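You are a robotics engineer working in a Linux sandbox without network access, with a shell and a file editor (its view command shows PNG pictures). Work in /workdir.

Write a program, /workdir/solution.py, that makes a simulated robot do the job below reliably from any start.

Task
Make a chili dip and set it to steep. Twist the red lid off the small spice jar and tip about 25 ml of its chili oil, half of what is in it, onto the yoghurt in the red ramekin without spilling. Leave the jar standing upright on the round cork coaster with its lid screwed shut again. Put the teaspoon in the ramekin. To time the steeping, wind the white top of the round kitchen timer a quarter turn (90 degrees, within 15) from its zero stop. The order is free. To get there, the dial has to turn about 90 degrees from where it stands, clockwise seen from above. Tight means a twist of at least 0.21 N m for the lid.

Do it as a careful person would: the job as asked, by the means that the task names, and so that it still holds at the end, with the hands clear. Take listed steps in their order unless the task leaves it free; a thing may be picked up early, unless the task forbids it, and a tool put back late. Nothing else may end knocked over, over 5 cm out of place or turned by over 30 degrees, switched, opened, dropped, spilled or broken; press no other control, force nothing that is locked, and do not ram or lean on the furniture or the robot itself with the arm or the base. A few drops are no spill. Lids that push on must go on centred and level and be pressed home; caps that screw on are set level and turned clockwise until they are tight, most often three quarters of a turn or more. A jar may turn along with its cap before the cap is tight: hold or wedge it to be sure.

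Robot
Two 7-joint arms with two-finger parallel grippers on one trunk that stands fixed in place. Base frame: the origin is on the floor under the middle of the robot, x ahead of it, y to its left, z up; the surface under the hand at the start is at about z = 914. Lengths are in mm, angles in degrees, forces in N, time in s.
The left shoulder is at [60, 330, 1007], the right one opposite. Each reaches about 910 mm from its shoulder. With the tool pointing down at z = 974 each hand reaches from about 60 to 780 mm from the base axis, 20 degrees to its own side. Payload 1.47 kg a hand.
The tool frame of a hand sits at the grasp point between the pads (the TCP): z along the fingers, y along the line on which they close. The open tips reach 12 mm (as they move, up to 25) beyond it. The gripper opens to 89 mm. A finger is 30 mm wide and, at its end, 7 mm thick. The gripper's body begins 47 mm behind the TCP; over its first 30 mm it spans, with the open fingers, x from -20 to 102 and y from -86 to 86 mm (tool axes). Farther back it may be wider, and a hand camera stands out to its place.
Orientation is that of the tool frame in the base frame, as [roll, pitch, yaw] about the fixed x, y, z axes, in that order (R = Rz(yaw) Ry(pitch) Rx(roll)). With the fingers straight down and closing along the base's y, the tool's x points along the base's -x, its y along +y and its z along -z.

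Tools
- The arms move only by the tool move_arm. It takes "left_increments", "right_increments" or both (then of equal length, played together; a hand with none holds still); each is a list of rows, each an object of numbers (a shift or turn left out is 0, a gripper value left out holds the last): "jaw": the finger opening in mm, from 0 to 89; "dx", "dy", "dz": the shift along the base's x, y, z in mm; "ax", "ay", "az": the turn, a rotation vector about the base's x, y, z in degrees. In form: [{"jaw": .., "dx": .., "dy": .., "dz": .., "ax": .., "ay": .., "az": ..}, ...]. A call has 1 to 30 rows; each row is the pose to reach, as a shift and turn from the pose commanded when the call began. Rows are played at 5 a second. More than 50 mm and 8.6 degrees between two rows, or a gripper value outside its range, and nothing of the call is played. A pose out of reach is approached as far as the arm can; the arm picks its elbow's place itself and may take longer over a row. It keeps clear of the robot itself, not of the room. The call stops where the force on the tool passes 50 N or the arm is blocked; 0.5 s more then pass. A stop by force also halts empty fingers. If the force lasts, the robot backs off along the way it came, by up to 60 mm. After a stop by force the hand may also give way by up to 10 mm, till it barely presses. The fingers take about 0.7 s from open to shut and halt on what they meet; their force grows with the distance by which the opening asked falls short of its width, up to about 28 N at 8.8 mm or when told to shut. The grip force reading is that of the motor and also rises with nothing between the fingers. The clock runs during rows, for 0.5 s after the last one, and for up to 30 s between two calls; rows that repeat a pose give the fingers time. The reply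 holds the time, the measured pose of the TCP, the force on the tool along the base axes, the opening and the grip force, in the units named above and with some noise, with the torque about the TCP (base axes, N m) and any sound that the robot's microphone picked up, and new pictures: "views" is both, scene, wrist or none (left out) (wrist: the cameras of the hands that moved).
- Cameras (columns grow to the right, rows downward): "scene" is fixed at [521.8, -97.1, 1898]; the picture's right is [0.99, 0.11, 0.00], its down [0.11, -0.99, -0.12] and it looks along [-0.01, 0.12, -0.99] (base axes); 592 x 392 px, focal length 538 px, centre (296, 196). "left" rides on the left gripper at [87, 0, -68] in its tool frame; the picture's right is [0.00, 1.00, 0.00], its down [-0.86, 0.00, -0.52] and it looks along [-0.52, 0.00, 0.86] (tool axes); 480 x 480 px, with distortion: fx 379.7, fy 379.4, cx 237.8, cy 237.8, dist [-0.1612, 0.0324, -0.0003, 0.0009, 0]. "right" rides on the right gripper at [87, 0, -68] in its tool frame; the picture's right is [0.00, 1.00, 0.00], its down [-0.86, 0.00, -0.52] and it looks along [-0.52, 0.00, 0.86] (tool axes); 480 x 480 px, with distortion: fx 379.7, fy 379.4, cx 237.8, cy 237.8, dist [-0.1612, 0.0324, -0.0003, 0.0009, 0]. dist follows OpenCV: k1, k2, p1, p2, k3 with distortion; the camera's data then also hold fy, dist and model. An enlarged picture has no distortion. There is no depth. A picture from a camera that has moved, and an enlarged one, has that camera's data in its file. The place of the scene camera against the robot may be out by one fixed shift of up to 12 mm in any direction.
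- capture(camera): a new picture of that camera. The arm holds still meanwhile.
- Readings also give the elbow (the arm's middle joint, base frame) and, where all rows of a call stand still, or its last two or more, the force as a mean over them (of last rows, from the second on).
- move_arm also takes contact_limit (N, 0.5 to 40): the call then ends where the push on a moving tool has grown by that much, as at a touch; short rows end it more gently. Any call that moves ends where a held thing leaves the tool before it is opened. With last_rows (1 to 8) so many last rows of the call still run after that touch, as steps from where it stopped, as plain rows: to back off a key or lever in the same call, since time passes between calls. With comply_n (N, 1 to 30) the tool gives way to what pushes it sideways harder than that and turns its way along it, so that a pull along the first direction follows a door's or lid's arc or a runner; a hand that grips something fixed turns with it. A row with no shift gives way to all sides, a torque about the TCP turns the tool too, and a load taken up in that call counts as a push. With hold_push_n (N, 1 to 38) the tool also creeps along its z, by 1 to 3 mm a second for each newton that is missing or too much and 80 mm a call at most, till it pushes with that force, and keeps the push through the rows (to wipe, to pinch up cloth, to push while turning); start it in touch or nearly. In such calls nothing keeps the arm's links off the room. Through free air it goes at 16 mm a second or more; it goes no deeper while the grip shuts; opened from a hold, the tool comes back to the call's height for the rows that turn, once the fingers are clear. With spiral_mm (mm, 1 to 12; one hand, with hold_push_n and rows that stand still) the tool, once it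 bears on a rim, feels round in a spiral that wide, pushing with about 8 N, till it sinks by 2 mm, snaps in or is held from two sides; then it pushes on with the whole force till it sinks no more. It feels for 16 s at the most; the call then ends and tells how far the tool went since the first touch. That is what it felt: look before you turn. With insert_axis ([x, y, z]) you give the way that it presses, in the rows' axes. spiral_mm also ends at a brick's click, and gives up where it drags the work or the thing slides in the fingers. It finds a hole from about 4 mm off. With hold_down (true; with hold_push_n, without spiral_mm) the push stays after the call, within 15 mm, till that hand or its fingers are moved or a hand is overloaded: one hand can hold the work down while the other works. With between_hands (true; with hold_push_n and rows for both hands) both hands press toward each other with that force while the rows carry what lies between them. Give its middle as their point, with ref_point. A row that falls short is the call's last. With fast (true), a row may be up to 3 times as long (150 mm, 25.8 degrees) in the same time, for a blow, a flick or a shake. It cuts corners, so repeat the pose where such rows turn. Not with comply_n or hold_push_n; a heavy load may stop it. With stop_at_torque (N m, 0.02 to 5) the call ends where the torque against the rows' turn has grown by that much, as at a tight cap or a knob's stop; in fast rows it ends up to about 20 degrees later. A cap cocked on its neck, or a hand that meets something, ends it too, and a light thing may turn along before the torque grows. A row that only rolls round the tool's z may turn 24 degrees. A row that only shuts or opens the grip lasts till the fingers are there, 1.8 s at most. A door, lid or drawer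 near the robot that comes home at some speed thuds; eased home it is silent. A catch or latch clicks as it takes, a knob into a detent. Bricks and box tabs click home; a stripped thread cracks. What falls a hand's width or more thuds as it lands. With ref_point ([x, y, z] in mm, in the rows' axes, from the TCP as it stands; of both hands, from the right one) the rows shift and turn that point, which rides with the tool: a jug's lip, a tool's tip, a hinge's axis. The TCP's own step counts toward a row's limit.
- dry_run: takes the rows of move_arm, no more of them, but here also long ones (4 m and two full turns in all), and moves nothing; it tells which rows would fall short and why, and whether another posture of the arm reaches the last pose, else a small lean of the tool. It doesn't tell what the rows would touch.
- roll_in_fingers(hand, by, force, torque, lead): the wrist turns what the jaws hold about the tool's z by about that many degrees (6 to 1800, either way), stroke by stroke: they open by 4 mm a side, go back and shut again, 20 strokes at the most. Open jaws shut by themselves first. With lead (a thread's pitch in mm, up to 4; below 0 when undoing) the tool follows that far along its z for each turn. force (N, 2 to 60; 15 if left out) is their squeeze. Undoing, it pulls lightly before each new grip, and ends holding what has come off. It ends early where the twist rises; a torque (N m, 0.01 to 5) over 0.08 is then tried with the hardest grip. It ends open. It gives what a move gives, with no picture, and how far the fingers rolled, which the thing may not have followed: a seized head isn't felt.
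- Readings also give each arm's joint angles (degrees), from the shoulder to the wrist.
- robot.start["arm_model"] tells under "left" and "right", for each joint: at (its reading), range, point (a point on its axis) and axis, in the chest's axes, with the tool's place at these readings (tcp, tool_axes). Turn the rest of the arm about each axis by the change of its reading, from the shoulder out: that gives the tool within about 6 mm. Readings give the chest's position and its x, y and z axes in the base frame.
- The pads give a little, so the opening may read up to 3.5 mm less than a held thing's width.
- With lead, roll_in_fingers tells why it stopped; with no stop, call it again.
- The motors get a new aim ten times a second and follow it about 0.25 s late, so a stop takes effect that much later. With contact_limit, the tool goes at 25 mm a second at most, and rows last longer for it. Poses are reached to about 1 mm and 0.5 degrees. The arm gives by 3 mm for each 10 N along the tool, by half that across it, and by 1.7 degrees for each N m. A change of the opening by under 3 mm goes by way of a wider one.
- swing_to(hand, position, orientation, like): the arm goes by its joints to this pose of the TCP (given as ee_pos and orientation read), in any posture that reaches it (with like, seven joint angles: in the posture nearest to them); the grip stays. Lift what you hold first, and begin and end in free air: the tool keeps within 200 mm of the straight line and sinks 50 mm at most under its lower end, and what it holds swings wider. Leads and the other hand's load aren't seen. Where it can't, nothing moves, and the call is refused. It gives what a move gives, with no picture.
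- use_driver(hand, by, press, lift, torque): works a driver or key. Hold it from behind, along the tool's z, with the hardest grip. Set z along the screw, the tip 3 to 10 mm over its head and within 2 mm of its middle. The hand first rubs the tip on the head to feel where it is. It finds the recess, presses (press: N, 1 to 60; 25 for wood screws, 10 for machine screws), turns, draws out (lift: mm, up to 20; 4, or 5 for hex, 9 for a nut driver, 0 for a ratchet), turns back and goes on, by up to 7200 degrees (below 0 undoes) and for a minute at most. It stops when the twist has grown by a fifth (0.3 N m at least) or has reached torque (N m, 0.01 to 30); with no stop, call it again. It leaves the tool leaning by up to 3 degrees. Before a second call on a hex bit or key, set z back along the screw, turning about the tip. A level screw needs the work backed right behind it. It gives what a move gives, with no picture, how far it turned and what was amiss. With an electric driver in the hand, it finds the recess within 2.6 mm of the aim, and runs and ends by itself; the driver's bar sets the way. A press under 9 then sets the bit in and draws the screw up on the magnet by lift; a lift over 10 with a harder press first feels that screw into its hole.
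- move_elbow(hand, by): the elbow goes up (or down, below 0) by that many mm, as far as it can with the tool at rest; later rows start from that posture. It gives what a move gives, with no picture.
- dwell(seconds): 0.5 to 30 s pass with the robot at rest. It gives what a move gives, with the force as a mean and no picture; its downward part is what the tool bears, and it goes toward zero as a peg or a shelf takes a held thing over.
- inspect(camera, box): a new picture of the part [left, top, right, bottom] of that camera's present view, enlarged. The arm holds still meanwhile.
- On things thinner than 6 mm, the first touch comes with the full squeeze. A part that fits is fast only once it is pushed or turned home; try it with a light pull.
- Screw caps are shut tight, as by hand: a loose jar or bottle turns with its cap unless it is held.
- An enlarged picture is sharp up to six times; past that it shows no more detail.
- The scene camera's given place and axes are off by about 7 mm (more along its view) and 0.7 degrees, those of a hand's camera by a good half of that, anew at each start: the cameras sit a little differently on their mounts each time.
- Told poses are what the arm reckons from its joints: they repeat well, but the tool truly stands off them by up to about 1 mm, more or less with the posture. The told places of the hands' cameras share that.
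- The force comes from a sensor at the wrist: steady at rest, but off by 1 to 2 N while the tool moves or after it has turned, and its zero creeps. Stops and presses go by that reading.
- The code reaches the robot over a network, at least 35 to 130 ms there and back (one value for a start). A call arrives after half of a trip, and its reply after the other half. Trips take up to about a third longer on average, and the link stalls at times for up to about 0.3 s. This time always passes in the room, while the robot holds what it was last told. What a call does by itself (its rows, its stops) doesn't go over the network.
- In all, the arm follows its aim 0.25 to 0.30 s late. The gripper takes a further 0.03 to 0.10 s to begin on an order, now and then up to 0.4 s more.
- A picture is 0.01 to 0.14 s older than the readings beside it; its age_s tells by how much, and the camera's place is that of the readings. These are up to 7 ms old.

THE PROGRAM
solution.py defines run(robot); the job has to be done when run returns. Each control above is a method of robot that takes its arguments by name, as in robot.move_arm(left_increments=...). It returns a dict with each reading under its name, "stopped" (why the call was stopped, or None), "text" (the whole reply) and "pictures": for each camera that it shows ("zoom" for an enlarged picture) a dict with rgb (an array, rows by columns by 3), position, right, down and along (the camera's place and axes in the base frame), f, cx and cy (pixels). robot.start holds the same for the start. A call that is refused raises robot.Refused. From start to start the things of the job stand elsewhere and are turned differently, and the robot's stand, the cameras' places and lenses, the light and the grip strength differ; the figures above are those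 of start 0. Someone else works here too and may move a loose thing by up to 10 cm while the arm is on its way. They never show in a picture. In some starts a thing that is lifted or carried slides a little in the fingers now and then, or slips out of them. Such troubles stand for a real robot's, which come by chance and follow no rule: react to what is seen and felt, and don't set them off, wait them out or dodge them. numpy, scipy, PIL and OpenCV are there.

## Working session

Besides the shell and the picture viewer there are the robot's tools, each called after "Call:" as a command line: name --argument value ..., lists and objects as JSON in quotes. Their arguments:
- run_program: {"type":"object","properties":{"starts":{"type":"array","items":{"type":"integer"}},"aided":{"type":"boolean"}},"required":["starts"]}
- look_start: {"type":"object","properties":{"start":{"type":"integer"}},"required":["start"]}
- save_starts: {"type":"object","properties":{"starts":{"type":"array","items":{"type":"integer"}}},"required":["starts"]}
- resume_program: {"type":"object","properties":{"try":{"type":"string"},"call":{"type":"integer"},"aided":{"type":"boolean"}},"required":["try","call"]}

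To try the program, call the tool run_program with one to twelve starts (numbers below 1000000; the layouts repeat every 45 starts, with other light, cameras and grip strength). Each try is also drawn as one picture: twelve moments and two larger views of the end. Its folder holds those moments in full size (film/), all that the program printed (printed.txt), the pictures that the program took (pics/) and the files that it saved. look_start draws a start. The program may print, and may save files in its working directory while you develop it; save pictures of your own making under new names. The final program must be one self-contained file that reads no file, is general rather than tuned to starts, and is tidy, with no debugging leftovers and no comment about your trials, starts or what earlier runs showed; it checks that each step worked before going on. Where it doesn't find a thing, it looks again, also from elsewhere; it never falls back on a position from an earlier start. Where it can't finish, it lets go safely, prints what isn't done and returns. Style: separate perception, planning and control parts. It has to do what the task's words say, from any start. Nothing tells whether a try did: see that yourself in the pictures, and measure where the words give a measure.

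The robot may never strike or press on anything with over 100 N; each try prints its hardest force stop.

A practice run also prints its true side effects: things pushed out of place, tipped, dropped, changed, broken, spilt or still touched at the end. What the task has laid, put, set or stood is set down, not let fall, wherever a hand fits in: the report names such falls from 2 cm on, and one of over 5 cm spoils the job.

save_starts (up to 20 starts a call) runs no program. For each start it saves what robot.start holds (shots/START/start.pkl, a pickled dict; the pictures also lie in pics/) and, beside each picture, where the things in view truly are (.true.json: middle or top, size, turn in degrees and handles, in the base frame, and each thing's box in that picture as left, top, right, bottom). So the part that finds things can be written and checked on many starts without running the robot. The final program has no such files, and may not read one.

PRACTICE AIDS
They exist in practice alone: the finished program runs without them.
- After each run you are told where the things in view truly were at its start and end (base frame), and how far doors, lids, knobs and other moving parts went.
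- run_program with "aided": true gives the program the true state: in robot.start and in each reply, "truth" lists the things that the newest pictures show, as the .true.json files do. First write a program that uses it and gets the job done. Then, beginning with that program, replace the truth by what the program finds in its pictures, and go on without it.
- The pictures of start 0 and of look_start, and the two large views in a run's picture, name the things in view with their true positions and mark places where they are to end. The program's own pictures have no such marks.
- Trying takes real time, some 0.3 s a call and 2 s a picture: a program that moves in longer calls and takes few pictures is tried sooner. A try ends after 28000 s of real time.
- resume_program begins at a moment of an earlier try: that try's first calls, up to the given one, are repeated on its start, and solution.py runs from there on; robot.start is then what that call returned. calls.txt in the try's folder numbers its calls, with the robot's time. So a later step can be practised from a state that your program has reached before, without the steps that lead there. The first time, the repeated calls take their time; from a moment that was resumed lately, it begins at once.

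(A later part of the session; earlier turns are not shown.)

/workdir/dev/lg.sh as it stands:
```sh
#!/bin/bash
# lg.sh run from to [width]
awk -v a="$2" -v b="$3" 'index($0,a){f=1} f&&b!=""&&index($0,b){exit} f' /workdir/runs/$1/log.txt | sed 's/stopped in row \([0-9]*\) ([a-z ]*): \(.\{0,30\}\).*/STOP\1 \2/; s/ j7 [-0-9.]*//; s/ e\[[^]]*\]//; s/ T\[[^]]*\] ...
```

```bash
cd /workdir; dev/lg.sh 035_start936 "> turn_dial" "> put_back" 170 | grep -v "^< note\|capture\|^< clear_look\|leaves\|inspect" | head -90; cat src/p3_measure.py
```

```text
> turn_dial(96.00)
> approach(timer, (.,.))
< choose = (left,opt(6 P[369.4 273.8 975. ]y115s[0. 0.] w125 m316))
 434 t742 l n11 p[368.8, 274.2, 1070.4] o[-179.9, -0.2, -65.6] F[0.9, -0.7, -1.0] w88.8 j[ 44 -36 -24 129 -14 85]
 dial 16.1
 timer yaw 9.0
 437 t744 l n2 p[368.7, 274.3, 1070.5] o[-179.9, -0.2, -65.6] F[0.9, -0.7, -1.1] w88.8 j[ 44 -36 -24 129 -14 85]
 438 t748 l n14 {'contact_limit': 6.0} p[367.5, 274.5, 1003.4] o[-179.9, -0.2, -65.6] F[0.0, -0.2, 0.3] w88.8 j[ 44 -37 -27 140 -16 74]
 dial 15.6
 timer yaw 9.0
< approach = (left,P[368.1 274.1 975. ]y115s[0. 0.])
> grasp(left, P[368.1 274.1 975. ]y115s[0. 0.], dial, 62.00)
 441 t751 l n6 {'contact_limit': 6.0} p[367.6, 275.0, 975.6] o[-179.9, -0.2, -65.6] F[-0.2, -0.4, 0.1] w88.8 j[ 43 -36 -28 144 -17 70]
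 442 t752 l n3 p[367.7, 274.9, 976.0] o[-179.9, -0.3, -65.3] F[-0.6, 0.0, 2.6] w62.0 j[ 43 -36 -28 144 -17 70]
 443 t755 l n10 {'hold_push_n': 12.0} p[368.1, 274.9, 976.0] o[-179.9, -0.3, -65.3] F[-4.6, 1.2, 12.5] w62.0 j[ 43 -36 -28 144 -17 70]
 444 t760 l n24 {'hold_push_n': 12.0, 'stop_at_torque': 0.5} p[369.4, 273.5, 976.3] o[-179.6, 0.5, -161.1] F[-0.8, -1.8, 12.3] w62.0 j[ 63 -45 -42 143 -30 75]
 445 t761 l n1 p[368.9, 274.0, 976.5] o[-179.5, 0.4, -161.2] F[-0.4, -1.2, 6.8] w62.0 j[ 63 -45 -42 143 -30 75]
 446 t763 l n2 p[368.8, 274.0, 976.5] o[-179.7, 0.4, -161.2] F[-1.1, 0.8, 1.2] w88.8 j[ 63 -45 -42 143 -30 75]
 447 t764 l n5 p[367.4, 274.5, 1008.7] o[-179.7, 0.4, -161.2] F[-1.3, 0.9, 1.0] w88.8 j[ 63 -46 -39 138 -28 80]
< turn_dial = left
> read_dial(left)
 449 t767 l n9 p[347.9, 263.1, 1048.5] o[179.8, 7.9, -145.7] F[-1.0, 0.7, 1.1] w88.8 j[ 57 -47 -26 138 -26 84]
 451 t769 l n1 p[350.1, 261.3, 1054.9] o[179.8, 7.8, -145.2] F[-1.0, 0.8, 0.7] w88.8 j[ 57 -46 -26 137 -26 84]
 dial 105.6
 timer yaw 4.0
 dial 105.6
 timer yaw 4.0
< index_mark(P[368. 274. 914.]) = None
 456 t774 l n17 p[380.8, 255.7, 1054.9] o[-180.0, 8.0, -55.2] F[0.1, -0.1, -0.3] w88.8 j[ 37 -25 -17 125 -11 87]
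 dial 105.0
 timer yaw 4.0
 dial 105.0
 timer yaw 4.0
< index_mark(P[366.6 273.3 914. ]) = None
 461 t779 l n17 p[386.1, 286.2, 1054.6] o[179.9, 8.1, 34.8] F[0.2, -0.2, -0.2] w88.8 j[ 21 -25 -14 125 0 85]
 dial 104.5
 timer yaw 4.0
 dial 104.5
 timer yaw 4.0
< index_mark(P[367.2 272.7 914. ]) = 14.52
< dial_reading(P[367.2 272.7 914. ], 14.52, 95.80) = 104.03
< read_dial = 104.03
 465 t786 l n26 p[270.1, 400.0, 1249.9] o[-179.9, -0.1, -110.1] F[-0.6, 0.0, 0.3] w88.8 j[ 58 -49 -26 97 -24 127]
! wind Trouble('the dial stands at 104 degrees')
> withdraw()
 466 t787 l n1 p[270.2, 399.8, 1249.8] o[-179.9, -0.1, -110.0] F[-0.5, 0.0, 0.5] w88.8 j[ 58 -49 -26 97 -24 127]
 467 t788 r n1 p[269.9, -400.5, 1249.5] o[-179.9, -0.1, 110.1] F[-0.4, 0.1, 0.8] w88.8 j[ 13 -38 -14 99 -9 118]
> wind()
> turn_dial(-14.03)
> approach(timer, (.,.))
< choose = (left,opt(6 P[367.2 272.7 975. ]y69s[0. 0.] w80 m317))
 469 t791 l n10 p[367.5, 272.4, 1070.1] o[179.6, 0.0, -110.5] F[-0.5, 0.3, 0.3] w88.8 j[ 64 -44 -36 128 -24 90]
 dial 103.4
 timer yaw 4.0
 472 t793 l n2 p[367.4, 272.4, 1070.1] o[179.7, 0.0, -110.5] F[-0.2, 0.3, 0.4] w88.8 j[ 64 -44 -36 128 -24 90]
 473 t796 l n14 {'contact_limit': 6.0} p[367.9, 273.1, 1002.3] o[179.6, 0.0, -110.5] F[-0.2, 0.0, 0.2] w88.8 j[ 64 -45 -40 139 -28 80]
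 dial 102.8
 timer yaw 4.0
< approach = (left,P[367.5 273.8 975. ]y69s[0. 0.])
> grasp(left, P[367.5 273.8 975. ]y69s[0. 0.], dial, 62.00)
 476 t799 l n6 {'contact_limit': 6.0} p[367.7, 273.9, 974.8] o[179.6, 0.0, -110.5] F[0.0, 0.1, -0.3] w88.8 j[ 63 -44 -42 143 -29 76]
 477 t801 l n3 p[367.6, 273.9, 974.8] o[179.7, 0.0, -110.4] F[0.0, 0.1, -0.2] w61.6 j[ 63 -44 -42 143 -29 76]
 478 t804 l n10 {'hold_push_n': 12.0} p[368.3, 273.5, 974.8] o[179.6, 0.0, -110.4] F[-4.2, 1.5, 12.0] w61.6 j[ 63 -44 -42 142 -29 76]
 479 t805 l n4 {'hold_push_n': 12.0, 'stop_at_torque': 0.5} p[368.4, 273.4, 974.8] o[179.7, 0.0, -96.5] F[-2.2, 2.4, 11.2] w61.6 j[ 59 -42 -40 143 -26 74]
 480 t806 l n1 p[368.4, 273.4, 974.8] o[179.7, 0.0, -96.5] F[-0.1, 1.5, 5.2] w61.6 j[ 59 -42 -40 143 -26 74]
 481 t808 l n2 p[368.3, 273.4, 974.8] o[179.7, 0.0, -96.5] F[0.3, 0.0, -0.3] w88.8 j[ 59 -42 -40 143 -26 74]
 482 t809 l n5 p[367.7, 273.4, 1006.8] o[179.7, 0.0, -96.5] F[0.0, -0.1, -0.3] w88.8 j[ 59 -43 -37 138 -25 79]
< turn_dial = left
> read_dial(left)
 484 t813 l n15 p[348.7, 261.7, 1048.2] o[-179.8, 8.0, -145.1] F[-0.4, 0.3, 0.5] w88.8 j[ 70 -53 -33 137 -34 89]
 486 t815 l n1 p[348.8, 260.4, 1054.7] o[-179.8, 8.0, -145.7] F[-0.5, 0.3, 0.5] w88.8 j[ 71 -52 -33 136 -33 90]
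 dial 87.5
 timer yaw 4.0
 dial 87.5
 timer yaw 4.0
< index_mark(P[368.6 273.7 914. ]) = None
 491 t820 l n17 p[380.0, 255.4, 1054.8] o[-179.9, 8.3, -55.7] F[0.7, -0.4, -0.5] w88.8 j[ 52 -28 -28 124 -16 88]
 dial 87.0
 timer yaw 4.0
 dial 87.0
 timer yaw 4.0
< index_mark(P[367. 273.2 914. ]) = None
 496 t825 l n17 p[385.6, 285.7, 1055.7] o[-180.0, 8.2, 34.4] F[0.5, -0.6, -0.7] w88.8 j[ 33 -27 -23 125 -4 86]
 dial 86.5
 timer yaw 4.0
 dial 86.5
 timer yaw 4.0
< index_mark(P[367.8 272.4 914. ]) = 14.09
< dial_reading(P[367.8 272.4 914. ], 14.09, 90.13) = 83.90
< read_dial = 83.90


# ======================================================================================
# Perception: clutter, leaves, oil level and timer scale
# ======================================================================================

CLUTTER_AREA = ((330.0, 940.0), (-560.0, 560.0))
LEAF_LEVEL, LEAF_TIPS, CROWN_HEIGHT = COUNTER_Z + 130.0, 55.0, 160.0
OIL_PER_MM = math.pi * RAMEKIN_INSIDE ** 2 / 1000


def clutter_columns(views, cell=10.0):
    """What stands on the counter, as columns (x, y, radius, top): all that is left when the
    space through which the views see the bare counter is carved away."""
    grid = level_grid(CLUTTER_AREA, COUNTER_Z, cell)
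    tops, filled = np.zeros(grid.shape[:2]), np.zeros(grid.shape[:2])
    for count, height in enumerate(np.arange(12.0, 170.0, 12.0), 1):
        readings = [view.read("counter", grid + height * UP) for view in views]
        bare = sum((values > 0.9) & seen for values, seen in readings)
        witnesses = sum(seen for _, seen in readings)
        solid = (bare <= 0.2 * witnesses) & (witnesses >= 2)
        filled += solid
        tops[solid & (filled >= 0.6 * count)] = height + 6
    tops = ndimage.grey_opening(tops, 2)
    solid = tops > 20
    return np.column_stack([grid[solid][:, :2], np.full(solid.sum(), 1.2 * cell),
                            COUNTER_Z + tops[solid]])


@dataclass
class Crown:
    """The space of a plant's green leaves, as planes (normal, offset) round a middle. Their
    pale tips reach beyond it."""
    planes: np.ndarray
    middle: np.ndarray

    def depth(self, points):
        """How far the deepest of the points is in among the leaves."""
        outside = (points @ self.planes[:, :3].T + self.planes[:, 3]).max(-1)
        return np.maximum(LEAF_TIPS - outside.min(-1), 0.0)


NO_CROWN = Crown(np.array([[0.0, 0.0, 0.0, LEAF_TIPS]]), np.zeros(3))


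def plant_crown(views):
    """The crown over the broadest patch, above the things of the job, that the views agree
    to be green."""
    grid = level_grid(CLUTTER_AREA, LEAF_LEVEL, 10.0)
    readings = [view.read("leaves", grid) for view in views]
    green = sum((values > 0.06) & seen for values, seen in readings)
    labels, count = ndimage.label((green >= 2) & (green >= 0.6 * sum(seen for _, seen in readings)))
    patch = max((grid[labels == label] for label in range(1, count + 1)), key=len, default=[])
    if len(patch) < 170:
        return NO_CROWN
    middle = patch.mean(0)
    top = middle + 0.6 * (patch - middle) + CROWN_HEIGHT * UP
    return Crown(ConvexHull(np.vstack([patch, top])).equations, middle)


def wall_strip(view, foot, radius, bearings, heights):
    """The picture unrolled from an upright cylinder: one row a height, one column a bearing."""
    rim = radius * np.array([heading(bearing) for bearing in bearings])
    pixels = view.project(foot + rim + np.asarray(heights)[:, None, None] * UP)
    return sample(view.rgb.astype(np.float32), pixels)


def fill_height(view, ramekin):
    """How high the contents stand on the ramekin's far wall: below that they are paler and
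    more yellow than the shaded wall."""
    heights = np.arange(33.0, 11.0, -0.1)
    bearings = yaw_of(ramekin.p - view.position) + np.arange(-50, 50, 0.5)
    strip = wall_strip(view, ramekin.p, RAMEKIN_INSIDE, bearings, heights)
    paleness = np.log(np.maximum(strip @ np.float32([1, 1, -1]), 0) + 10)
    steps = ndimage.gaussian_filter(paleness, (3, 2), order=(1, 0))
    first = np.argmax(steps > 0.7 * steps.max(0), axis=0)
    return float(np.median(heights[first]))


def is_hollow(view, lid):
    """Whether a loose lid lies open side up, with its far inner wall darker than its rim."""
    def brightness(radii):
        pixels = view.project(lid.p + around(radii, [LID_HEIGHT], bearings))
        return sample(view.rgb[..., 0], pixels).reshape(len(radii), -1).mean(1)

    bearings = yaw_of(lid.p - view.position) + np.arange(-50, 51, 5)
    return brightness(range(16, 21)).max() > 1.25 * brightness(range(11, 17)).min()


def handle_over_rim(view, ramekin):
    """Whether the spoon's handle stands out over the ramekin's rim."""
    radii = np.arange(56.0, 84.0, 3.0)
    lines = np.array([[[radius, aside, RAMEKIN_TOP + 0.5 * (radius - 40)] for radius in radii]
                      for aside in (0.0, -11.0, 11.0)])
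    spots = np.array([lines @ turn([0, 0, bearing]).T for bearing in range(0, 360, 2)])
    values, seen = view.read("steel", ramekin.p + spots)
    middle, left, right = values.mean(2).T
    return bool(((middle - np.maximum(left, right)) * seen.all((1, 2))).max() > 0.35)


def index_mark(view, timer):
    """The bearing of the red mark on the timer's base, or None if this view doesn't show it."""
    bearings = yaw_of(view.position - timer.p) + np.arange(-55, 55, 0.5)
    strip = wall_strip(view, timer.p, TIMER_RADIUS, bearings, np.arange(24.0, 32.0, 0.5))
    tones = np.log((strip.mean(0) + 8) / (view.tint + 8))
    redness = ndimage.gaussian_filter1d(tones[:, 0] - tones[:, 1], 1.5)
    redness -= ndimage.median_filter(redness, 41, mode="nearest")
    return float(bearings[redness.argmax()]) if redness.max() > 0.3 else None


def dial_reading(view, timer, mark, expected):
    """How far the dial stands from its zero. Its numerals lie every 60 degrees, so this is
    the reading nearest to the expected one."""
    bearings = yaw_of(view.position - timer.p) + np.arange(-50, 50, 0.5)
    strip = wall_strip(view, timer.p, TIMER_RADIUS, bearings, np.arange(41.5, 52.0, 0.25))
    light = np.log(strip.mean(2) + 8)
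    ink = np.maximum(ndimage.grey_closing(light, (1, 21)) - light - 0.1, 0).mean(0)
    phase = np.angle(ink @ np.exp(6j * np.radians(bearings - mark)), deg=True) / 6
    return expected + (-phase - expected + 30) % 60 - 30
```

```bash
cd /workdir; grep -h "left the tool\|leaves the tool" runs/03[0-5]*/log.txt | sed 's/ o\[.*j\[[^]]*\] e\[[^]]*\]//' | cut -c1-260 | head -40; python3 dev/sm.py 035_start936 | head -60
```

```text
   174 t333 r n23  p[412.3, -111.3, 1078.0] stopped in row 18 (right hand): the held thing left the tool; the commanded pose is now the measured one
   176 t328 r n27  p[634.0, -180.9, 1015.9] stopped in row 7 (right hand): the held thing left the tool; the commanded pose is now the measured one
   57 t107 l n19  p[367.1, -102.8, 1100.4] stopped in row 7 (left hand): the held thing left the tool; the commanded pose is now the measured one
   207 t379 l n30  p[583.5, -166.1, 1020.1] stopped in row 7 (left hand): the held thing left the tool; the commanded pose is now the measured one
   57 t104 l n20  p[410.7, 231.6, 1110.1] stopped in row 8 (left hand): the held thing left the tool; the commanded pose is now the measured one
   182 t332 l n17  p[427.7, 171.6, 1189.0] heard: thud stopped in row 11 (left hand): the held thing left the tool; the commanded pose is now the measured one
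   211 t399 r n30  p[405.4, 146.4, 1047.6] stopped in row 9 (right hand): the held thing left the tool; the commanded pose is now the measured one
   177 t339 r n30  p[560.3, -119.3, 1072.4] stopped in row 11 (right hand): the held thing left the tool; the commanded pose is now the measured one
   310 t549 l n30  p[727.0, 156.2, 1143.1] stopped in row 10 (left hand): the held thing left the tool; the commanded pose is now the measured one
   227 t409 r n3  p[740.6, -240.3, 942.7] stopped in row 1 (right hand): the held thing left the tool; the commanded pose is now the measured one
! pick_up Trouble('the right hand was stopped: stopped in row 1 (right hand): the held thing left the tool; the commanded pose is now the measured one')
   247 t441 l n1  p[269.3, 400.5, 1249.7] stopped in row 1 (right hand): the held thing left the tool; the commanded pose is now the measured one
! withdraw Trouble('the left hand was stopped: stopped in row 1 (right hand): the held thing left the tool; the commanded pose is now the measured one')
== 035_start936
   pour SLID lid in left off [ 0.9 -0.4 -8.3] tilt 1 expected 0
   tip SLID spice jar in right off [3.1 0.1 4.7] tilt 52 expected 55
   tip SLID lid in left off [ 0.9 -0.4 -8.3] tilt 1 expected 0
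   tip SLID spice jar in right off [3.1 0.1 4.7] tilt 52 expected 55
   tip SLID lid in left off [ 0.9 -0.4 -8.3] tilt 1 expected 0
   tip SLID spice jar in right off [ 2.5 -0.   4.7] tilt 64 expected 66
   tip SLID lid in left off [ 0.9 -0.4 -8.3] tilt 1 expected 0
   tip SLID spice jar in right off [ 3.  -0.4  5.3] tilt 52 expected 55
   tip SLID lid in left off [ 0.9 -0.4 -8.3] tilt 1 expected 0
   tip SLID spice jar in right off [ 3.  -0.4  5.3] tilt 52 expected 55
   tip SLID lid in left off [ 0.9 -0.4 -8.3] tilt 1 expected 0
   present SLID spice jar in right off [5.9 0.3 7.6] tilt 4 expected 0
   present SLID lid in left off [ 0.8 -0.3 -8.3] tilt 1 expected 0
   seat_lid SLID lid in left off [  0.5   0.3 -12.7] tilt 13 expected 14
   press_lid < lid_offset = [ 0.1 -0.1 19.7]
   press_lid < lid_offset = [ 0.6  0.1 19.7]
   press_lid < lid_offset = [ 2.1 -1.7  9. ]
   press_lid ! shut Trouble('the left hand was stopped: stopped in row 16 (left hand): the torque grew by the amount asked; the commanded pose is now the measured 
   press_lid < lid_offset = [ 1.6 -0.3 -4.2]
   levels 17.10 81.00 20.60 85.34 22.05 86.76 22.50 twist 0.30 turned 73.65
   set_down ! set_down Trouble('the teaspoon slipped out of the right hand')
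   withdraw 247 t441 l n1  p[26stopped in row 1 (right hand): the held thing left the tool; the commanded pose is now the measured one
   withdraw ! withdraw Trouble('the left hand was stopped: stopped in row 1 (right hand): the held thing left the tool; the commanded pose is now the measured one
   tour MOVED teaspoon [ 650. -103.  921.] -> [470. -20. 921.] tilt 13
   lower_into_r SLID teaspoon in left off [ 1.1 -1.4 -0.9] tilt 13 expected 7
   lower_into_r SLID teaspoon in left off [ 2.  -4.  -1.4] tilt 94 expected 42
   lower_into_r SLID teaspoon in left off [ 2.4 -3.9 -1.7] tilt 80 expected 18
   lower_into_r SLID teaspoon in left off [ 2.5 -4.4 -1.8] tilt 94 expected 42
   shows_in_ram MOVED teaspoon [ 437. -233. 1018.] -> [ 442. -236.  955.] tilt 28
   slide_to leaves 27.6
   slide_to leaves 1.1
   slide_to leaves 27.6
   slide_to leaves 1.1
   slide_to leaves 28.5
   slide_to leaves 1.2
   slide_to ! slide_to Trouble('the left hand met something at the dial')
   withdraw leaves 27.0
   withdraw leaves 1.4
   slide_to leaves 26.2
   slide_to leaves 1.6
   slide_to leaves 26.1
   slide_to leaves 1.6
   slide_to leaves 21.7
   slide_to leaves 1.7
   slide_to MOVED round vase [768. 458. 989.] -> [771. 460. 989.] tilt 0
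   withdraw leaves 21.4
   withdraw leaves 1.6
   withdraw leaves -5.8
   withdraw leaves 0.2
   slide_to leaves 10.9
   slide_to leaves 15.8
   slide_to leaves 1.2
   slide_to leaves 0.3
   slide_to leaves 10.9
   slide_to leaves 15.7
   slide_to leaves 1.2
   slide_to leaves 0.3
   slide_to MOVED kitchen timer [576. 412. 931.] -> [578. 406. 931.] tilt 0
   slide_to leaves 23.7
```

```bash
cd /workdir; python3 dev/sm.py 035_start928 | head -40;  dev/lg.sh 035_start928 "> pour" "> shut" 200 | grep -v "^< note\|capture\|^< clear_look\|inspect" | head -70
```

```text
== 035_start928
   tip SLID lid in left off [ 0.   0.2 11.9] tilt 0 expected 0
   tip SLID spice jar in right off [ 5.  -0.6  9. ] tilt 51 expected 55
   tip SLID lid in left off [ 0.   0.2 11.9] tilt 0 expected 0
   tip SLID spice jar in right off [ 5.  -0.6  9. ] tilt 51 expected 55
   tip SLID lid in left off [ 0.   0.2 11.9] tilt 0 expected 0
   tip SLID spice jar in right off [5.  0.3 9.5] tilt 61 expected 66
   tip SLID lid in left off [-0.3 -0.7 12. ] tilt 0 expected 0
   tip SLID spice jar in right off [ 5.5 -0.3  9. ] tilt 51 expected 55
   tip MOVED ramekin [ 464. -208.  937.] -> [ 468. -210.  937.] tilt 0
   tip SLID lid in left off [ 0.1  0.1 11.9] tilt 0 expected 0
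   tip SLID spice jar in right off [ 5.5 -0.3  9. ] tilt 51 expected 55
   tip SLID lid in left off [ 0.1  0.1 11.9] tilt 0 expected 0
   tip SLID spice jar in right off [ 4.9 -0.6  9.9] tilt 62 expected 66
   tip SLID lid in left off [-0.3 -0.7 12. ] tilt 0 expected 0
   tip SLID spice jar in right off [ 5.6 -0.5  9.5] tilt 51 expected 55
   tip MOVED ramekin [ 468. -210.  937.] -> [ 474. -213.  937.] tilt 0
   tip SLID lid in left off [ 0.   0.2 11.9] tilt 0 expected 0
   tip SLID spice jar in right off [ 5.6 -0.5  9.5] tilt 51 expected 55
   tip SLID lid in left off [ 0.   0.2 11.9] tilt 0 expected 0
   present SLID spice jar in right off [ 5.1 -0.   9.8] tilt 4 expected 0
   present SLID lid in left off [ 0.   0.2 11.9] tilt 0 expected 0
   press_lid < lid_offset = [ 0.5  0.7 14.4]
   press_lid < lid_offset = [ 0.3  1.  13.6]
   press_lid < lid_offset = [ 0.8 -0.9 13.1]
   press_lid < lid_offset = [1.7 1.1 3.9]
   levels 17.30 81.00 21.10 84.73 22.30 86.06 22.10 87.78 22.60 twist 0.30 turned 132.12
   shows_in_ram MOVED teaspoon [ 467. -239. 1015.] -> [ 468. -242.  955.] tilt 28
   carry MOVED kitchen timer [478. 208. 931.] -> [380. 100. 931.] tilt 0
   read_dial dial read 89.84
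   carry MOVED kitchen timer [381.  99. 931.] -> [458. 191. 931.] tilt 0
> pour()
 76 t153 l n16 p[339.9, 330.2, 1100.1] o[179.8, -0.1, 70.1] F[-0.7, 0.0, 0.0] w38.8 j[ 56 -50 -32 127 -24 98]
 77 t158 r n21 p[399.0, -79.4, 1159.9] o[179.8, 45.1, 172.0] F[0.0, -0.3, -1.7] w41.2 j[ 45 -30 7 128 -39 63]
> approach(ramekin, (.))
< choose = (right,opt(0 P[ 457. -204. 1060.5]y-23s[ -0. -35.] w41 m298))
 79 t162 r n16 p[456.9, -203.9, 1060.3] o[-179.9, 34.9, 157.0] F[-0.6, -0.3, -1.8] w41.2 j[ 39 -29 -7 138 -39 56]
 held spice jar in right off [-0.3 -0. -0.9] tilt 55 expected 55
 held lid in left off [ 0. 0.2 -0.1] tilt 0 expected 0
< approach = (right,P[ 459.2 -205.4 1060.5]y-23s[ -0. -35.])
 held spice jar in right off [-0.6 -0.9 -0.7] tilt 55 expected 55
 held lid in left off [ 0. 0.2 -0.1] tilt 0 expected 0
 held spice jar in right off [-0.6 -0.9 -0.7] tilt 55 expected 55
 held lid in left off [ 0. 0.2 -0.1] tilt 0 expected 0
< read_level = 17.30
> tip(-23.09, 81.00)
 85 t168 r n12 p[406.5, -182.4, 986.4] o[179.8, 23.9, 156.7] F[-0.7, -0.5, -1.8] w41.2 j[ 42 -30 -8 146 -30 54]
 held spice jar in right off [-0.3 -0.1 -0.1] tilt 66 expected 66
 held lid in left off [ 0.1 0.2 -0.1] tilt 0 expected 0
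 88 t174 r n20 p[407.6, -182.7, 991.3] o[-179.9, 9.0, 156.9] F[-0.4, -0.6, -1.9] w41.2 j[ 46 -24 -17 137 -16 62]
 89 dwell LF[-0.3, 0.3, -0.5] LT[-0.04, -0.04, 0.0] RF[-0.2, -0.3, -1.8] RT[0.05, -0.03, 0.02]
 90 t184 r n10 p[406.7, -182.4, 986.8] o[179.6, 23.2, 156.7] F[-0.3, -0.3, -2.1] w41.2 j[ 42 -30 -9 146 -30 54]
 91 dwell LF[-0.8, 0.3, -0.2] LT[-0.04, -0.12, 0.0] RF[-0.4, -0.2, -2.1] RT[0.02, -0.08, 0.04]
 92 t187 r n1 p[406.5, -182.4, 986.0] o[180.0, 23.8, 156.8] F[-0.3, -0.2, -2.1] w41.2 j[ 42 -30 -8 146 -30 54]
 93 t190 r n12 p[456.7, -203.8, 1060.6] o[-179.8, 35.0, 157.0] F[-0.2, -0.3, -2.2] w41.2 j[ 38 -29 -7 138 -39 56]
 held spice jar in right off [-0.2 -0.1 0. ] tilt 55 expected 55
 SLID lid in left off [ 0. 0.2 11.9] tilt 0 expected 0
 held spice jar in right off [-0.2 -0.1 0. ] tilt 55 expected 55
 SLID lid in left off [ 0. 0.2 11.9] tilt 0 expected 0
< read_level = 21.10
> tip(-23.09, 84.73)
 97 t194 r n12 p[406.0, -182.7, 986.5] o[-179.9, 24.1, 156.8] F[0.1, -0.7, -1.9] w41.2 j[ 42 -30 -8 146 -30 54]
 held spice jar in right off [-0.4 0.4 0.2] tilt 66 expected 66
 SLID lid in left off [ 0. 0.2 11.9] tilt 0 expected 0
 100 t200 r n20 p[407.8, -183.2, 992.5] o[179.9, 5.4, 157.0] F[-0.2, -0.6, -2.2] w41.2 j[ 46 -23 -18 135 -12 64]
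 101 dwell LF[-0.5, 0.3, -0.4] LT[-0.03, -0.09, 0.0] RF[-0.3, -0.6, -2.0] RT[0.08, -0.04, 0.02]
 102 t210 r n10 p[406.1, -182.4, 986.3] o[179.8, 23.1, 156.8] F[-0.3, -0.2, -2.1] w41.2 j[ 43 -30 -10 146 -30 54]
 103 dwell LF[-0.5, 0.0, -0.2] LT[0.0, -0.07, -0.02] RF[0.0, -0.4, -2.2] RT[0.04, -0.03, 0.03]
 104 t213 r n1 p[406.3, -182.5, 986.1] o[-180.0, 24.1, 156.8] F[-0.3, -0.3, -2.1] w41.2 j[ 43 -30 -9 146 -31 54]
 105 t216 r n12 p[457.1, -203.8, 1061.0] o[179.9, 34.9, 156.9] F[-0.2, -0.1, -2.4] w41.2 j[ 39 -29 -8 138 -39 56]
 SLID spice jar in right off [ 5. -0.6 9. ] tilt 51 expected 55
 SLID lid in left off [ 0. 0.2 11.9] tilt 0 expected 0
 SLID spice jar in right off [ 5. -0.6 9. ] tilt 51 expected 55
 SLID lid in left off [ 0. 0.2 11.9] tilt 0 expected 0
< read_level = 22.30
> tip(-23.09, 86.06)
 109 t220 r n12 p[406.6, -182.5, 987.8] o[179.9, 24.1, 156.8] F[-0.5, 0.1, 0.5] w41.2 j[ 43 -30 -9 146 -31 54]
 111 t222 r n1 p[406.3, -182.2, 987.5] o[179.9, 24.2, 156.8] F[-0.9, 0.2, 3.1] w41.2 j[ 43 -30 -9 146 -31 54]
 SLID spice jar in right off [5. 0.3 9.5] tilt 61 expected 66
 SLID lid in left off [-0.3 -0.7 12. ] tilt 0 expected 0
 114 t228 r n20 p[408.0, -184.1, 991.6] o[-179.9, 3.9, 157.2] F[-0.4, -0.6, -2.1] w41.2 j[ 47 -22 -20 134 -12 65]
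 115 dwell LF[-0.7, 0.0, -0.3] LT[0.01, -0.12, -0.01] RF[-0.4, -0.7, -2.2] RT[0.09, -0.08, 0.02]
 116 t239 r n10 p[405.6, -183.2, 986.1] o[179.8, 22.8, 156.9] F[-1.1, -0.6, 1.3] w41.2 j[ 43 -30 -9 146 -30 54]
 117 dwell LF[-0.5, 0.0, -0.5] LT[0.01, -0.07, 0.0] RF[-1.2, -0.6, 1.8] RT[0.01, -0.12, 0.02]
 118 t241 r n1 p[406.0, -182.5, 985.3] o[-180.0, 24.1, 157.1] F[-0.7, -0.3, 1.4] w41.2 j[ 42 -30 -8 146 -31 54]
 119 t244 r n12 p[457.2, -204.2, 1059.1] o[-179.7, 34.7, 157.3] F[0.0, -0.5, -1.8] w41.2 j[ 38 -29 -7 138 -39 56]
 SLID spice jar in right off [ 5.5 -0.3 9. ] tilt 51 expected 55
 MOVED ramekin [ 464. -208. 937.] -> [ 468. -210. 937.] tilt 0
 SLID lid in left off [ 0.1 0.1 11.9] tilt 0 expected 0
 SLID spice jar in right off [ 5.5 -0.3 9. ] tilt 51 expected 55
 SLID lid in left off [ 0.1 0.1 11.9] tilt 0 expected 0
< read_level = 22.10
> tip(-23.09, 87.78)
 123 t249 r n12 p[410.6, -183.8, 988.0] o[179.5, 24.3, 156.8] F[-1.0, -0.3, 2.8] w41.2 j[ 42 -30 -9 146 -31 53]
 125 t251 r n1 p[410.4, -183.4, 987.8] o[-179.9, 23.9, 157.3] F[-1.8, 0.9, 5.5] w41.2 j[ 42 -29 -9 145 -30 54]
 SLID spice jar in right off [ 4.9 -0.6 9.9] tilt 62 expected 66
 SLID lid in left off [-0.3 -0.7 12. ] tilt 0 expected 0
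 128 t257 r n20 p[412.5, -186.1, 991.5] o[-179.7, 2.0, 157.2] F[-0.5, -0.5, -1.5] w41.2 j[ 46 -20 -21 132 -10 66]
 129 dwell LF[-0.2, 0.2, -0.4] LT[-0.04, -0.04, -0.01] RF[-0.2, -0.6, -2.2] RT[0.08, -0.05, 0.01]
 130 t267 r n10 p[410.1, -184.8, 985.2] o[-179.6, 22.8, 157.3] F[-0.9, -0.1, 2.3] w41.2 j[ 42 -28 -9 145 -29 54]
 131 dwell LF[-0.7, 0.1, -0.2] LT[-0.01, -0.12, 0.0] RF[-1.7, -0.1, 2.7] RT[0.02, -0.15, 0.04]
```

```bash
cd /workdir; for d in runs/0[23]*_start*; do [ -f $d/log.txt ] && grep "SLID spice jar in right" $d/log.txt | awk -v d=$d '{s=$0; sub(/.*off /,"",s); print d, s}' | awk '{k=$1; n=NF; diff=$(n-2)-$n; if (!(k in last) || (last[k]-diff)^2>4) {print; last[k]=diff}}' ; done | head -50; grep -n "def refit_held" -A32 src/p2_things.py; grep -n "HELD_JAR" -B2 -A6 src/p2_things.py | head -60
```

```text
runs/022_start43 [ 3.6  0.8 -0.9] tilt 0 expected 0
runs/023_start37 [ 2.2 -0.9 -3.4] tilt 0 expected 0
runs/023_start37 [ 2.  -0.9 -4. ] tilt 4 expected 0
runs/023_start37 [ 2.7  0.  -3.8] tilt 2 expected 1
runs/024_start19 [3.7 0.1 3.9] tilt 53 expected 55
runs/024_start19 [ 4.1 -0.2  3.9] tilt 1 expected 0
runs/024_start26 [ 3.2 -0.5  1. ] tilt 54 expected 55
runs/024_start26 [8.2 0.4 6.3] tilt 5 expected 0
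runs/024_start38 [1.4 0.1 2.6] tilt 55 expected 55
runs/024_start41 [3.7 0.5 3. ] tilt 2 expected 0
runs/024_start9 [3.5 0.5 3.7] tilt 53 expected 55
runs/024_start9 [8.1 0.1 7.5] tilt 49 expected 55
runs/024_start9 [7.8 0.7 8.5] tilt 6 expected 0
runs/024_start9 [8.  0.  7.9] tilt 2 expected 1
runs/029_start17 [ 5.7 -0.   0.4] tilt 0 expected 0
runs/030_start15 [ 5.2 -1.1 -0. ] tilt 1 expected 0
runs/031_start10 [4.2 0.2 1.8] tilt 52 expected 55
runs/031_start10 [ 5.9 -0.5  4.4] tilt 4 expected 0
runs/031_start10 [ 2.2  0.4 -1.4] tilt 1 expected 1
runs/031_start15 [ 2.3 -0.8  3.3] tilt 53 expected 55
runs/031_start15 [ 5.7 -0.5  7.1] tilt 4 expected 0
runs/031_start43 [ 3.1  0.6 -0.8] tilt 0 expected 0
runs/031_start9 [7.9 0.8 2.9] tilt 3 expected 0
runs/031_start9 [ 1.9  0.2 -2.2] tilt 1 expected 1
runs/033_start1 [0.8 0.6 2.5] tilt 66 expected 66
runs/033_start7 [ 3.1  0.5 -0.1] tilt 54 expected 55
runs/033_start7 [ 7.2  0.6 -1.1] tilt 3 expected 0
runs/033_start7 [ 3.4 -0.1 -3.3] tilt 0 expected 0
runs/034_start19 [ 6.  -0.3  0.7] tilt 0 expected 0
runs/034_start23 [ 2.9 -0.4 -0.3] tilt 0 expected 0
runs/034_start38 [ 6.2 -0.8 -0.5] tilt 0 expected 0
runs/035_start928 [ 5.  -0.6  9. ] tilt 51 expected 55
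runs/035_start928 [ 5.1 -0.   9.8] tilt 4 expected 0
runs/035_start933 [1.7 0.5 1.9] tilt 54 expected 55
runs/035_start934 [1.9 0.2 1.9] tilt 64 expected 66
runs/035_start934 [2.4 0.8 4. ] tilt 1 expected 0
runs/035_start936 [3.1 0.1 4.7] tilt 52 expected 55
runs/035_start936 [5.9 0.3 7.6] tilt 4 expected 0
runs/035_start942 [ 1.8 -0.2  1.8] tilt 0 expected 0
237:def refit_held(thing, view, tool, held):
238-    """The pose in the tool frame of a thing that may have slid along the pads, or None. The
239-    slide along the line of sight shows poorly and counts by half."""
240-    def fit_from(start):
241-        return fit_outline(thing, [view], lambda values: tool.carrying(start.shifted(values)),
242-                           np.array([8.0, 1.0, 8.0]))
243-
244-    fits = [fit_from(held.shifted(slide)) for slide in lattice((0, -7, 7), [0], (0, 7))]
245-    pose, agreed = max(fits, key=lambda fit: fit[1])
246-    sight = unit(pose.to_base(thing.outline(view, pose).mean(0)) - view.position) @ tool.R
247-    slide = (tool.to_local(pose.p) - held.p) * [1, 0, 1]
248-    return held.shifted(slide - 0.5 * (slide @ sight) * sight) if agreed > 0.2 else None
249-
250-
251-def find(thing, views, area, floor, ruled_out=()):
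252-    """The pose of the thing where the views show it, away from places ruled out, or None."""
253-    feet, ahead = guesses_for(thing, views, area, floor)
254-    scores = joint_likeness(thing, views, feet, ahead)
255-    for place in ruled_out:
256-        scores[np.linalg.norm(feet - place.p, axis=1) < 90] = 0
257-    best, best_score = None, 0.13
258-    for _ in range(3):
259-        if len(scores) == 0 or scores.max() < 0.15:
260-            break
261-        foot, direction = feet[scores.argmax()], ahead[scores.argmax()]
262-        scores[np.linalg.norm(feet - foot, axis=1) < 25] = 0
263-        useful = [view for view in views
264-                  if np.prod(likeness(thing, view, foot[None], direction[None])) > 0.1]
265-        pose, agreed = refit(thing, useful, Pose(foot, turn([0, 0, yaw_of(direction)])))
266-        score = agreed * joint_likeness(thing, views, pose.p[None], pose.R.T[:1])[0]
267-        if score > best_score:
268-            best, best_score = pose, score
269-    return best
123-    "steel", spoon_outline, (3.5, 2.5, 2.0))
124-# As the camera of the hand that holds them sees them: the jar from below, the lid from above.
125:HELD_JAR = Thing("jar", True, (), "oil",
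126-                 ring_outline([(0, 15), (0.5, 17.3), (1.8, 19.2), (3.7, 20.5), (6, 21), (72, 21)]),
127-                 (12.0, 6.0, 3.0, 1.5, 0.8))
128-HELD_LID = Thing("lid", True, (), "red",
129-                 ring_outline([(LID_FOOT, 18.85), (JAR_TOP - 0.5, 18.85)]), (9.0, 5.0, 2.5, 1.5))
130-
131-
```

```bash
cd /workdir; cat src/p2_things.py | sed -n 1,235p
```

```text
# ======================================================================================
# Perception: the things of the job
# ======================================================================================

JAR_RADIUS, JAR_LIP, JAR_TOP = 21.5, 100.0, 103.0
LID_RADIUS, LID_HEIGHT, LID_FOOT, LID_MIDDLE, NECK_RADIUS = 19.5, 18.0, 85.0, 94.0, 16.5
RAMEKIN_RADIUS, RAMEKIN_INSIDE, RAMEKIN_TOP = 45.0, 37.5, 46.0
TIMER_RADIUS, DIAL_FOOT, TIMER_TOP = 31.0, 34.0, 62.0
COASTER_RADIUS, COASTER_TOP = 50.0, 6.0
JAR_RINGS = ((3, JAR_RADIUS), (72, JAR_RADIUS), (JAR_TOP - 0.5, LID_RADIUS))
JAR_WHEN_LYING = Pose(JAR_RADIUS * UP, turn([0, 90, 0]))
# Along the spoon from its middle toward the bowl: place, half width, height.
SPOON_PROFILE = np.array([(-70, 2, 2), (-66, 5.2, 2), (-45, 5, 3.5), (-20, 3.8, 7.5),
                          (0, 2.7, 11), (18, 2.5, 13), (25, 5, 12), (34, 12, 11),
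                          (46, 14.5, 11), (58, 12.5, 11), (66, 8, 11), (70, 2, 11)], float)
NEAR_SIDE, FAR_SIDE = (-45, -15, 15, 45), (100, 140, 180, 220, 260)
FLANKS, ALL_ROUND = (90, 270), (0, 60, 120, 180, 240, 300)


@dataclass(frozen=True, eq=False)
class Patch:
    """Spots on or beside a thing that show a colour, or that do not."""
    colour: str
    shown: bool
    spots: np.ndarray


@dataclass(frozen=True, eq=False)
class Thing:
    """A thing's looks. Its frame lies on what it rests on; the x of a round thing faces the
    camera. outline(view, pose) gives the line, in that frame, where its colour ends."""
    name: str
    is_round: bool
    patches: tuple
    colour: str
    outline: object
    reaches: tuple = (7.0, 4.0, 2.0)


def around(radii, heights, bearings):
    return np.array([radius * heading(bearing) + height * UP
                     for radius in radii for height in heights for bearing in bearings])


def lattice(*axes):
    return np.array(list(itertools.product(*axes)), float)


def along_spoon(places, widths, beyond=0.0):
    """Spots at these places along the spoon, at shares of its half width and a bit beyond."""
    half, height = (np.interp(places, SPOON_PROFILE[:, 0], SPOON_PROFILE[:, k]) for k in (1, 2))
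    return np.concatenate([np.column_stack([places, share * (half + beyond), height])
                           for share in widths])


def resampled(corners, spacing=2.5):
    corners = np.vstack([corners, corners[:1]])
    travelled = np.r_[0, np.cumsum(np.linalg.norm(np.diff(corners, axis=0), axis=1))]
    stops = np.arange(0, travelled[-1] - spacing / 2, spacing)
    return np.stack([np.interp(stops, travelled, values) for values in corners.T], -1)


def ring_outline(rings, frame=Pose(np.zeros(3), np.eye(3))):
    """The outline of rings (height, radius) round the z of a frame within the thing."""
    points = frame.to_base(np.concatenate(
        [around([radius], [height], range(0, 360, 6)) for height, radius in rings]))

    def outline(view, pose):
        local = (pose.to_base(points) - view.position) @ view.axes
        flat = (1000 * local[:, :2] / np.maximum(local[:, 2:], 1.0)).astype(np.float32)
        return resampled(points[cv2.convexHull(flat, returnPoints=False).ravel()])
    return outline


def spoon_outline(view, pose):
    return resampled(np.vstack([SPOON_PROFILE, SPOON_PROFILE[::-1] * [1, -1, 1]]))


JAR = Thing("jar", True, (
    Patch("red", True, around((5, 14), [JAR_TOP], ALL_ROUND)),
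    Patch("red", False, around([26], [JAR_TOP], FAR_SIDE)),
    Patch("jar", True, around([19], (15, 35, 55), (-30, 0, 30))),
    Patch("red", False, around([29], (20, 45, 70, 95), FLANKS))),
    "jar", ring_outline(JAR_RINGS))
LYING_JAR = Thing("jar", False, (
    Patch("red", True, lattice((89, 94, 99), (-12, 0, 12), [JAR_RADIUS + 8])),
    Patch("jar", True, lattice((8, 18, 24, 30, 45, 62), (-15, 0, 15), [JAR_RADIUS + 5])),
    Patch("red", False, lattice((10, 40, 65, 78, 95), (-31, 31), [JAR_RADIUS])),
    Patch("red", False, lattice((-20, 123), (-10, 10), [JAR_RADIUS])),
    Patch("jar", False, lattice((77, 80), (-19, 0, 19), [JAR_RADIUS + 5]))),
    "jar", ring_outline(JAR_RINGS, JAR_WHEN_LYING))
LID = Thing("lid", True, (
    Patch("red", True, around((5, 14), [LID_HEIGHT], ALL_ROUND)),
    Patch("jar", False, around([27], [LID_HEIGHT], FAR_SIDE)),
    Patch("jar", False, around([27], [0], NEAR_SIDE + FLANKS))),
    "red", ring_outline([(0.5, LID_RADIUS), (LID_HEIGHT - 0.5, LID_RADIUS)]))
RAMEKIN = Thing("ramekin", True, (
    Patch("white", True, around((36, 39), [RAMEKIN_TOP], FAR_SIDE)),
    Patch("red", False, around((12, 36), [RAMEKIN_TOP], ALL_ROUND)),
    Patch("red", True, around([44], (15, 24, 33), NEAR_SIDE)),
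    Patch("white", False, around([50], [RAMEKIN_TOP], ALL_ROUND))),
    "white", ring_outline([(RAMEKIN_TOP, 43.5)]))
TIMER = Thing("timer", True, (
    Patch("white", True, around((8, 22), [TIMER_TOP - 2], ALL_ROUND)),
    Patch("white", False, around([37], [TIMER_TOP - 6], FAR_SIDE)),
    Patch("jar", False, around([37], [DIAL_FOOT - 6], NEAR_SIDE + FLANKS)),
    Patch("white", True, around([27], [TIMER_TOP - 12], NEAR_SIDE + FLANKS))),
    "white", ring_outline([(DIAL_FOOT, TIMER_RADIUS), (53, TIMER_RADIUS), (TIMER_TOP, 24)]))
COASTER = Thing("coaster", True, (
    Patch("cork", True, around((15, 30), [COASTER_TOP], ALL_ROUND)),
    Patch("cork", True, around([43], [COASTER_TOP], NEAR_SIDE + FAR_SIDE)),
    Patch("cork", False, around([58], [COASTER_TOP], NEAR_SIDE + FAR_SIDE))),
    "cork", ring_outline([(COASTER_TOP - 1, COASTER_RADIUS)]))
SPOON = Thing("teaspoon", False, (
    Patch("steel", True, along_spoon((36, 46, 58), (-0.6, 0, 0.6))),
    Patch("steel", True, along_spoon(np.arange(-62, 20, 9), [0])),
    Patch("steel", False, along_spoon(np.arange(-62, 12, 12), [1], 7)),
    Patch("steel", False, along_spoon(np.arange(-62, 12, 12), [-1], 7)),
    Patch("steel", False, np.vstack([along_spoon((30, 46, 62), (-1, 1), 10),
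                                     along_spoon((-78, 79), [0])]))),
    "steel", spoon_outline, (3.5, 2.5, 2.0))
# As the camera of the hand that holds them sees them: the jar from below, the lid from above.
HELD_JAR = Thing("jar", True, (), "oil",
                 ring_outline([(0, 15), (0.5, 17.3), (1.8, 19.2), (3.7, 20.5), (6, 21), (72, 21)]),
                 (12.0, 6.0, 3.0, 1.5, 0.8))
HELD_LID = Thing("lid", True, (), "red",
                 ring_outline([(LID_FOOT, 18.85), (JAR_TOP - 0.5, 18.85)]), (9.0, 5.0, 2.5, 1.5))


def likeness(thing, view, feet, ahead=None):
    """How well the view shows the thing at each foot, and how much of it is in view."""
    if thing.is_round:
        ahead = (view.position - feet) * [1, 1, 0]
        ahead /= np.maximum(np.linalg.norm(ahead, axis=1, keepdims=True), 1e-6)
    frames = np.stack([ahead, np.cross(UP, ahead), np.broadcast_to(UP, ahead.shape)], 1)
    fit, share = np.ones(len(feet)), np.ones(len(feet))
    for patch in thing.patches:
        values, seen = view.read(patch.colour, feet[:, None] + patch.spots @ frames)
        agree = values if patch.shown else 1 - values
        fit *= ((agree * seen).sum(1) + 0.1) / (seen.sum(1) + 0.2)
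        share = np.minimum(share, seen.mean(1))
    return fit, share


def joint_likeness(thing, views, feet, ahead):
    """The likeness over all views, of which those that show more of the thing count more."""
    total, weights = np.zeros(len(feet)), np.full(len(feet), 0.25)
    for view in views:
        near = view.inside(view.project(feet + thing.patches[0].spots[0, 2] * UP), -60)
        if near.any():
            fit, share = likeness(thing, view, feet[near], ahead[near])
            weight = share ** 2 * (0.3 + fit)
            total[near] += fit * weight
            weights[near] += weight
    return total / weights


def find_edges(view, colour, points, reach):
    """Where a colour ends near each point of an outline: the pixel, the outward direction,
    whether the colour does end there, and whether that can be seen."""
    pixels = view.project(points)
    tangents = np.roll(pixels, -1, 0) - np.roll(pixels, 1, 0)
    normals = tangents[:, ::-1] * [1, -1] / (np.linalg.norm(tangents, axis=1)[:, None] + 1e-9)
    normals *= np.sign(((pixels - pixels.mean(0)) * normals).sum())
    span = max(2.5, reach / view.mm_per_pixel(points.mean(0)))
    lines = pixels[:, None] + normals[:, None] * np.linspace(-span, span, 16)[:, None]
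    values = sample(view.colours[colour], lines)
    inner, outer = values[:, :3].mean(1), values[:, -3:].mean(1)
    seen = view.clear(lines).all(1)
    filled = np.clip((values - outer[:, None]) / np.maximum(inner - outer, 0.1)[:, None], 0, 1)
    edges = pixels + normals * span * (2 * filled.mean(1) - 1)[:, None]
    return edges, normals, seen & (inner - outer > 0.45), seen


def fit_outline(thing, views, placed, slack):
    """Adjust the values that place a thing until its outline lies on its colour's edges.
    placed(values) gives its pose, and slack tells how far from zero each value may be.
    Returns the pose and the share of the outline in view that agrees with it."""
    values, agreed = np.zeros(len(slack)), 0.0
    for reach in thing.reaches:
        pose, sightings, in_view = placed(values), [], 0
        for view in views:
            points = thing.outline(view, pose)
            edges, normals, found, seen = find_edges(view, thing.colour, pose.to_base(points),
                                                     reach)
            in_view += seen.sum()
            if found.sum() >= 5:
                scale = view.mm_per_pixel(pose.to_base(points.mean(0)))
                sightings.append((view, points[found], edges[found], normals[found] * scale))
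        if not sightings:
            return pose, 0.0

        def gaps(guess):
            moved = placed(guess)
            misses = [((view.project(moved.to_base(points)) - edges) * normals).sum(1)
                      for view, points, edges, normals in sightings]
            return np.concatenate(misses + [guess / slack])

        result = least_squares(gaps, values, loss="cauchy", f_scale=reach / 3, x_scale=slack,
                               max_nfev=12)
        values = result.x
        agreed = (np.abs(result.fun[:-len(slack)]) < 1.5).sum() / max(in_view, 30)
    return placed(values), agreed


def guesses_for(thing, views, area, floor):
    """Feet and headings at which the thing's first patch would fall on its colour."""
    first, cell = thing.patches[0], 4.0
    middle = first.spots.mean(0) * ([0, 0, 1] if thing.is_round else 1)
    size = 2 * round(np.linalg.norm(first.spots - middle, axis=1).max() / cell) + 1
    grid = level_grid(area, floor, cell)
    filled, counted = np.zeros(grid.shape[:2]), np.full(grid.shape[:2], 0.2)
    for view in views:
        values, seen = view.read(first.colour, grid + middle[2] * UP)
        filled += cv2.blur((values * seen).astype(np.float32), (size, size))
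        counted += seen
    filled /= counted
    if thing.is_round:
        feet = grid[filled > 0.15][:30000]
        return feet, np.tile(heading(0), (len(feet), 1))
    apart = filled - cv2.blur(filled, (3 * size,) * 2)
    peaks = (apart >= ndimage.maximum_filter(apart, 5) - 0.06) & (apart > 0.12)
    places = grid[peaks][np.argsort(-apart[peaks])[:400]]
    ahead = np.tile([heading(yaw) for yaw in range(0, 360, 5)], (len(places), 1))
    return np.repeat(places, 72, 0) - middle[0] * ahead, ahead


def refit(thing, views, place):
    """The thing's pose fitted near a place, and the share of its outline that agrees."""
    def placed(values):
        return Pose(place.p + at_height(values, 0), turn([0, 0, values[2:].sum()]) @ place.R)
    return fit_outline(thing, views, placed, np.full(2 if thing.is_round else 3, 5.0))
```

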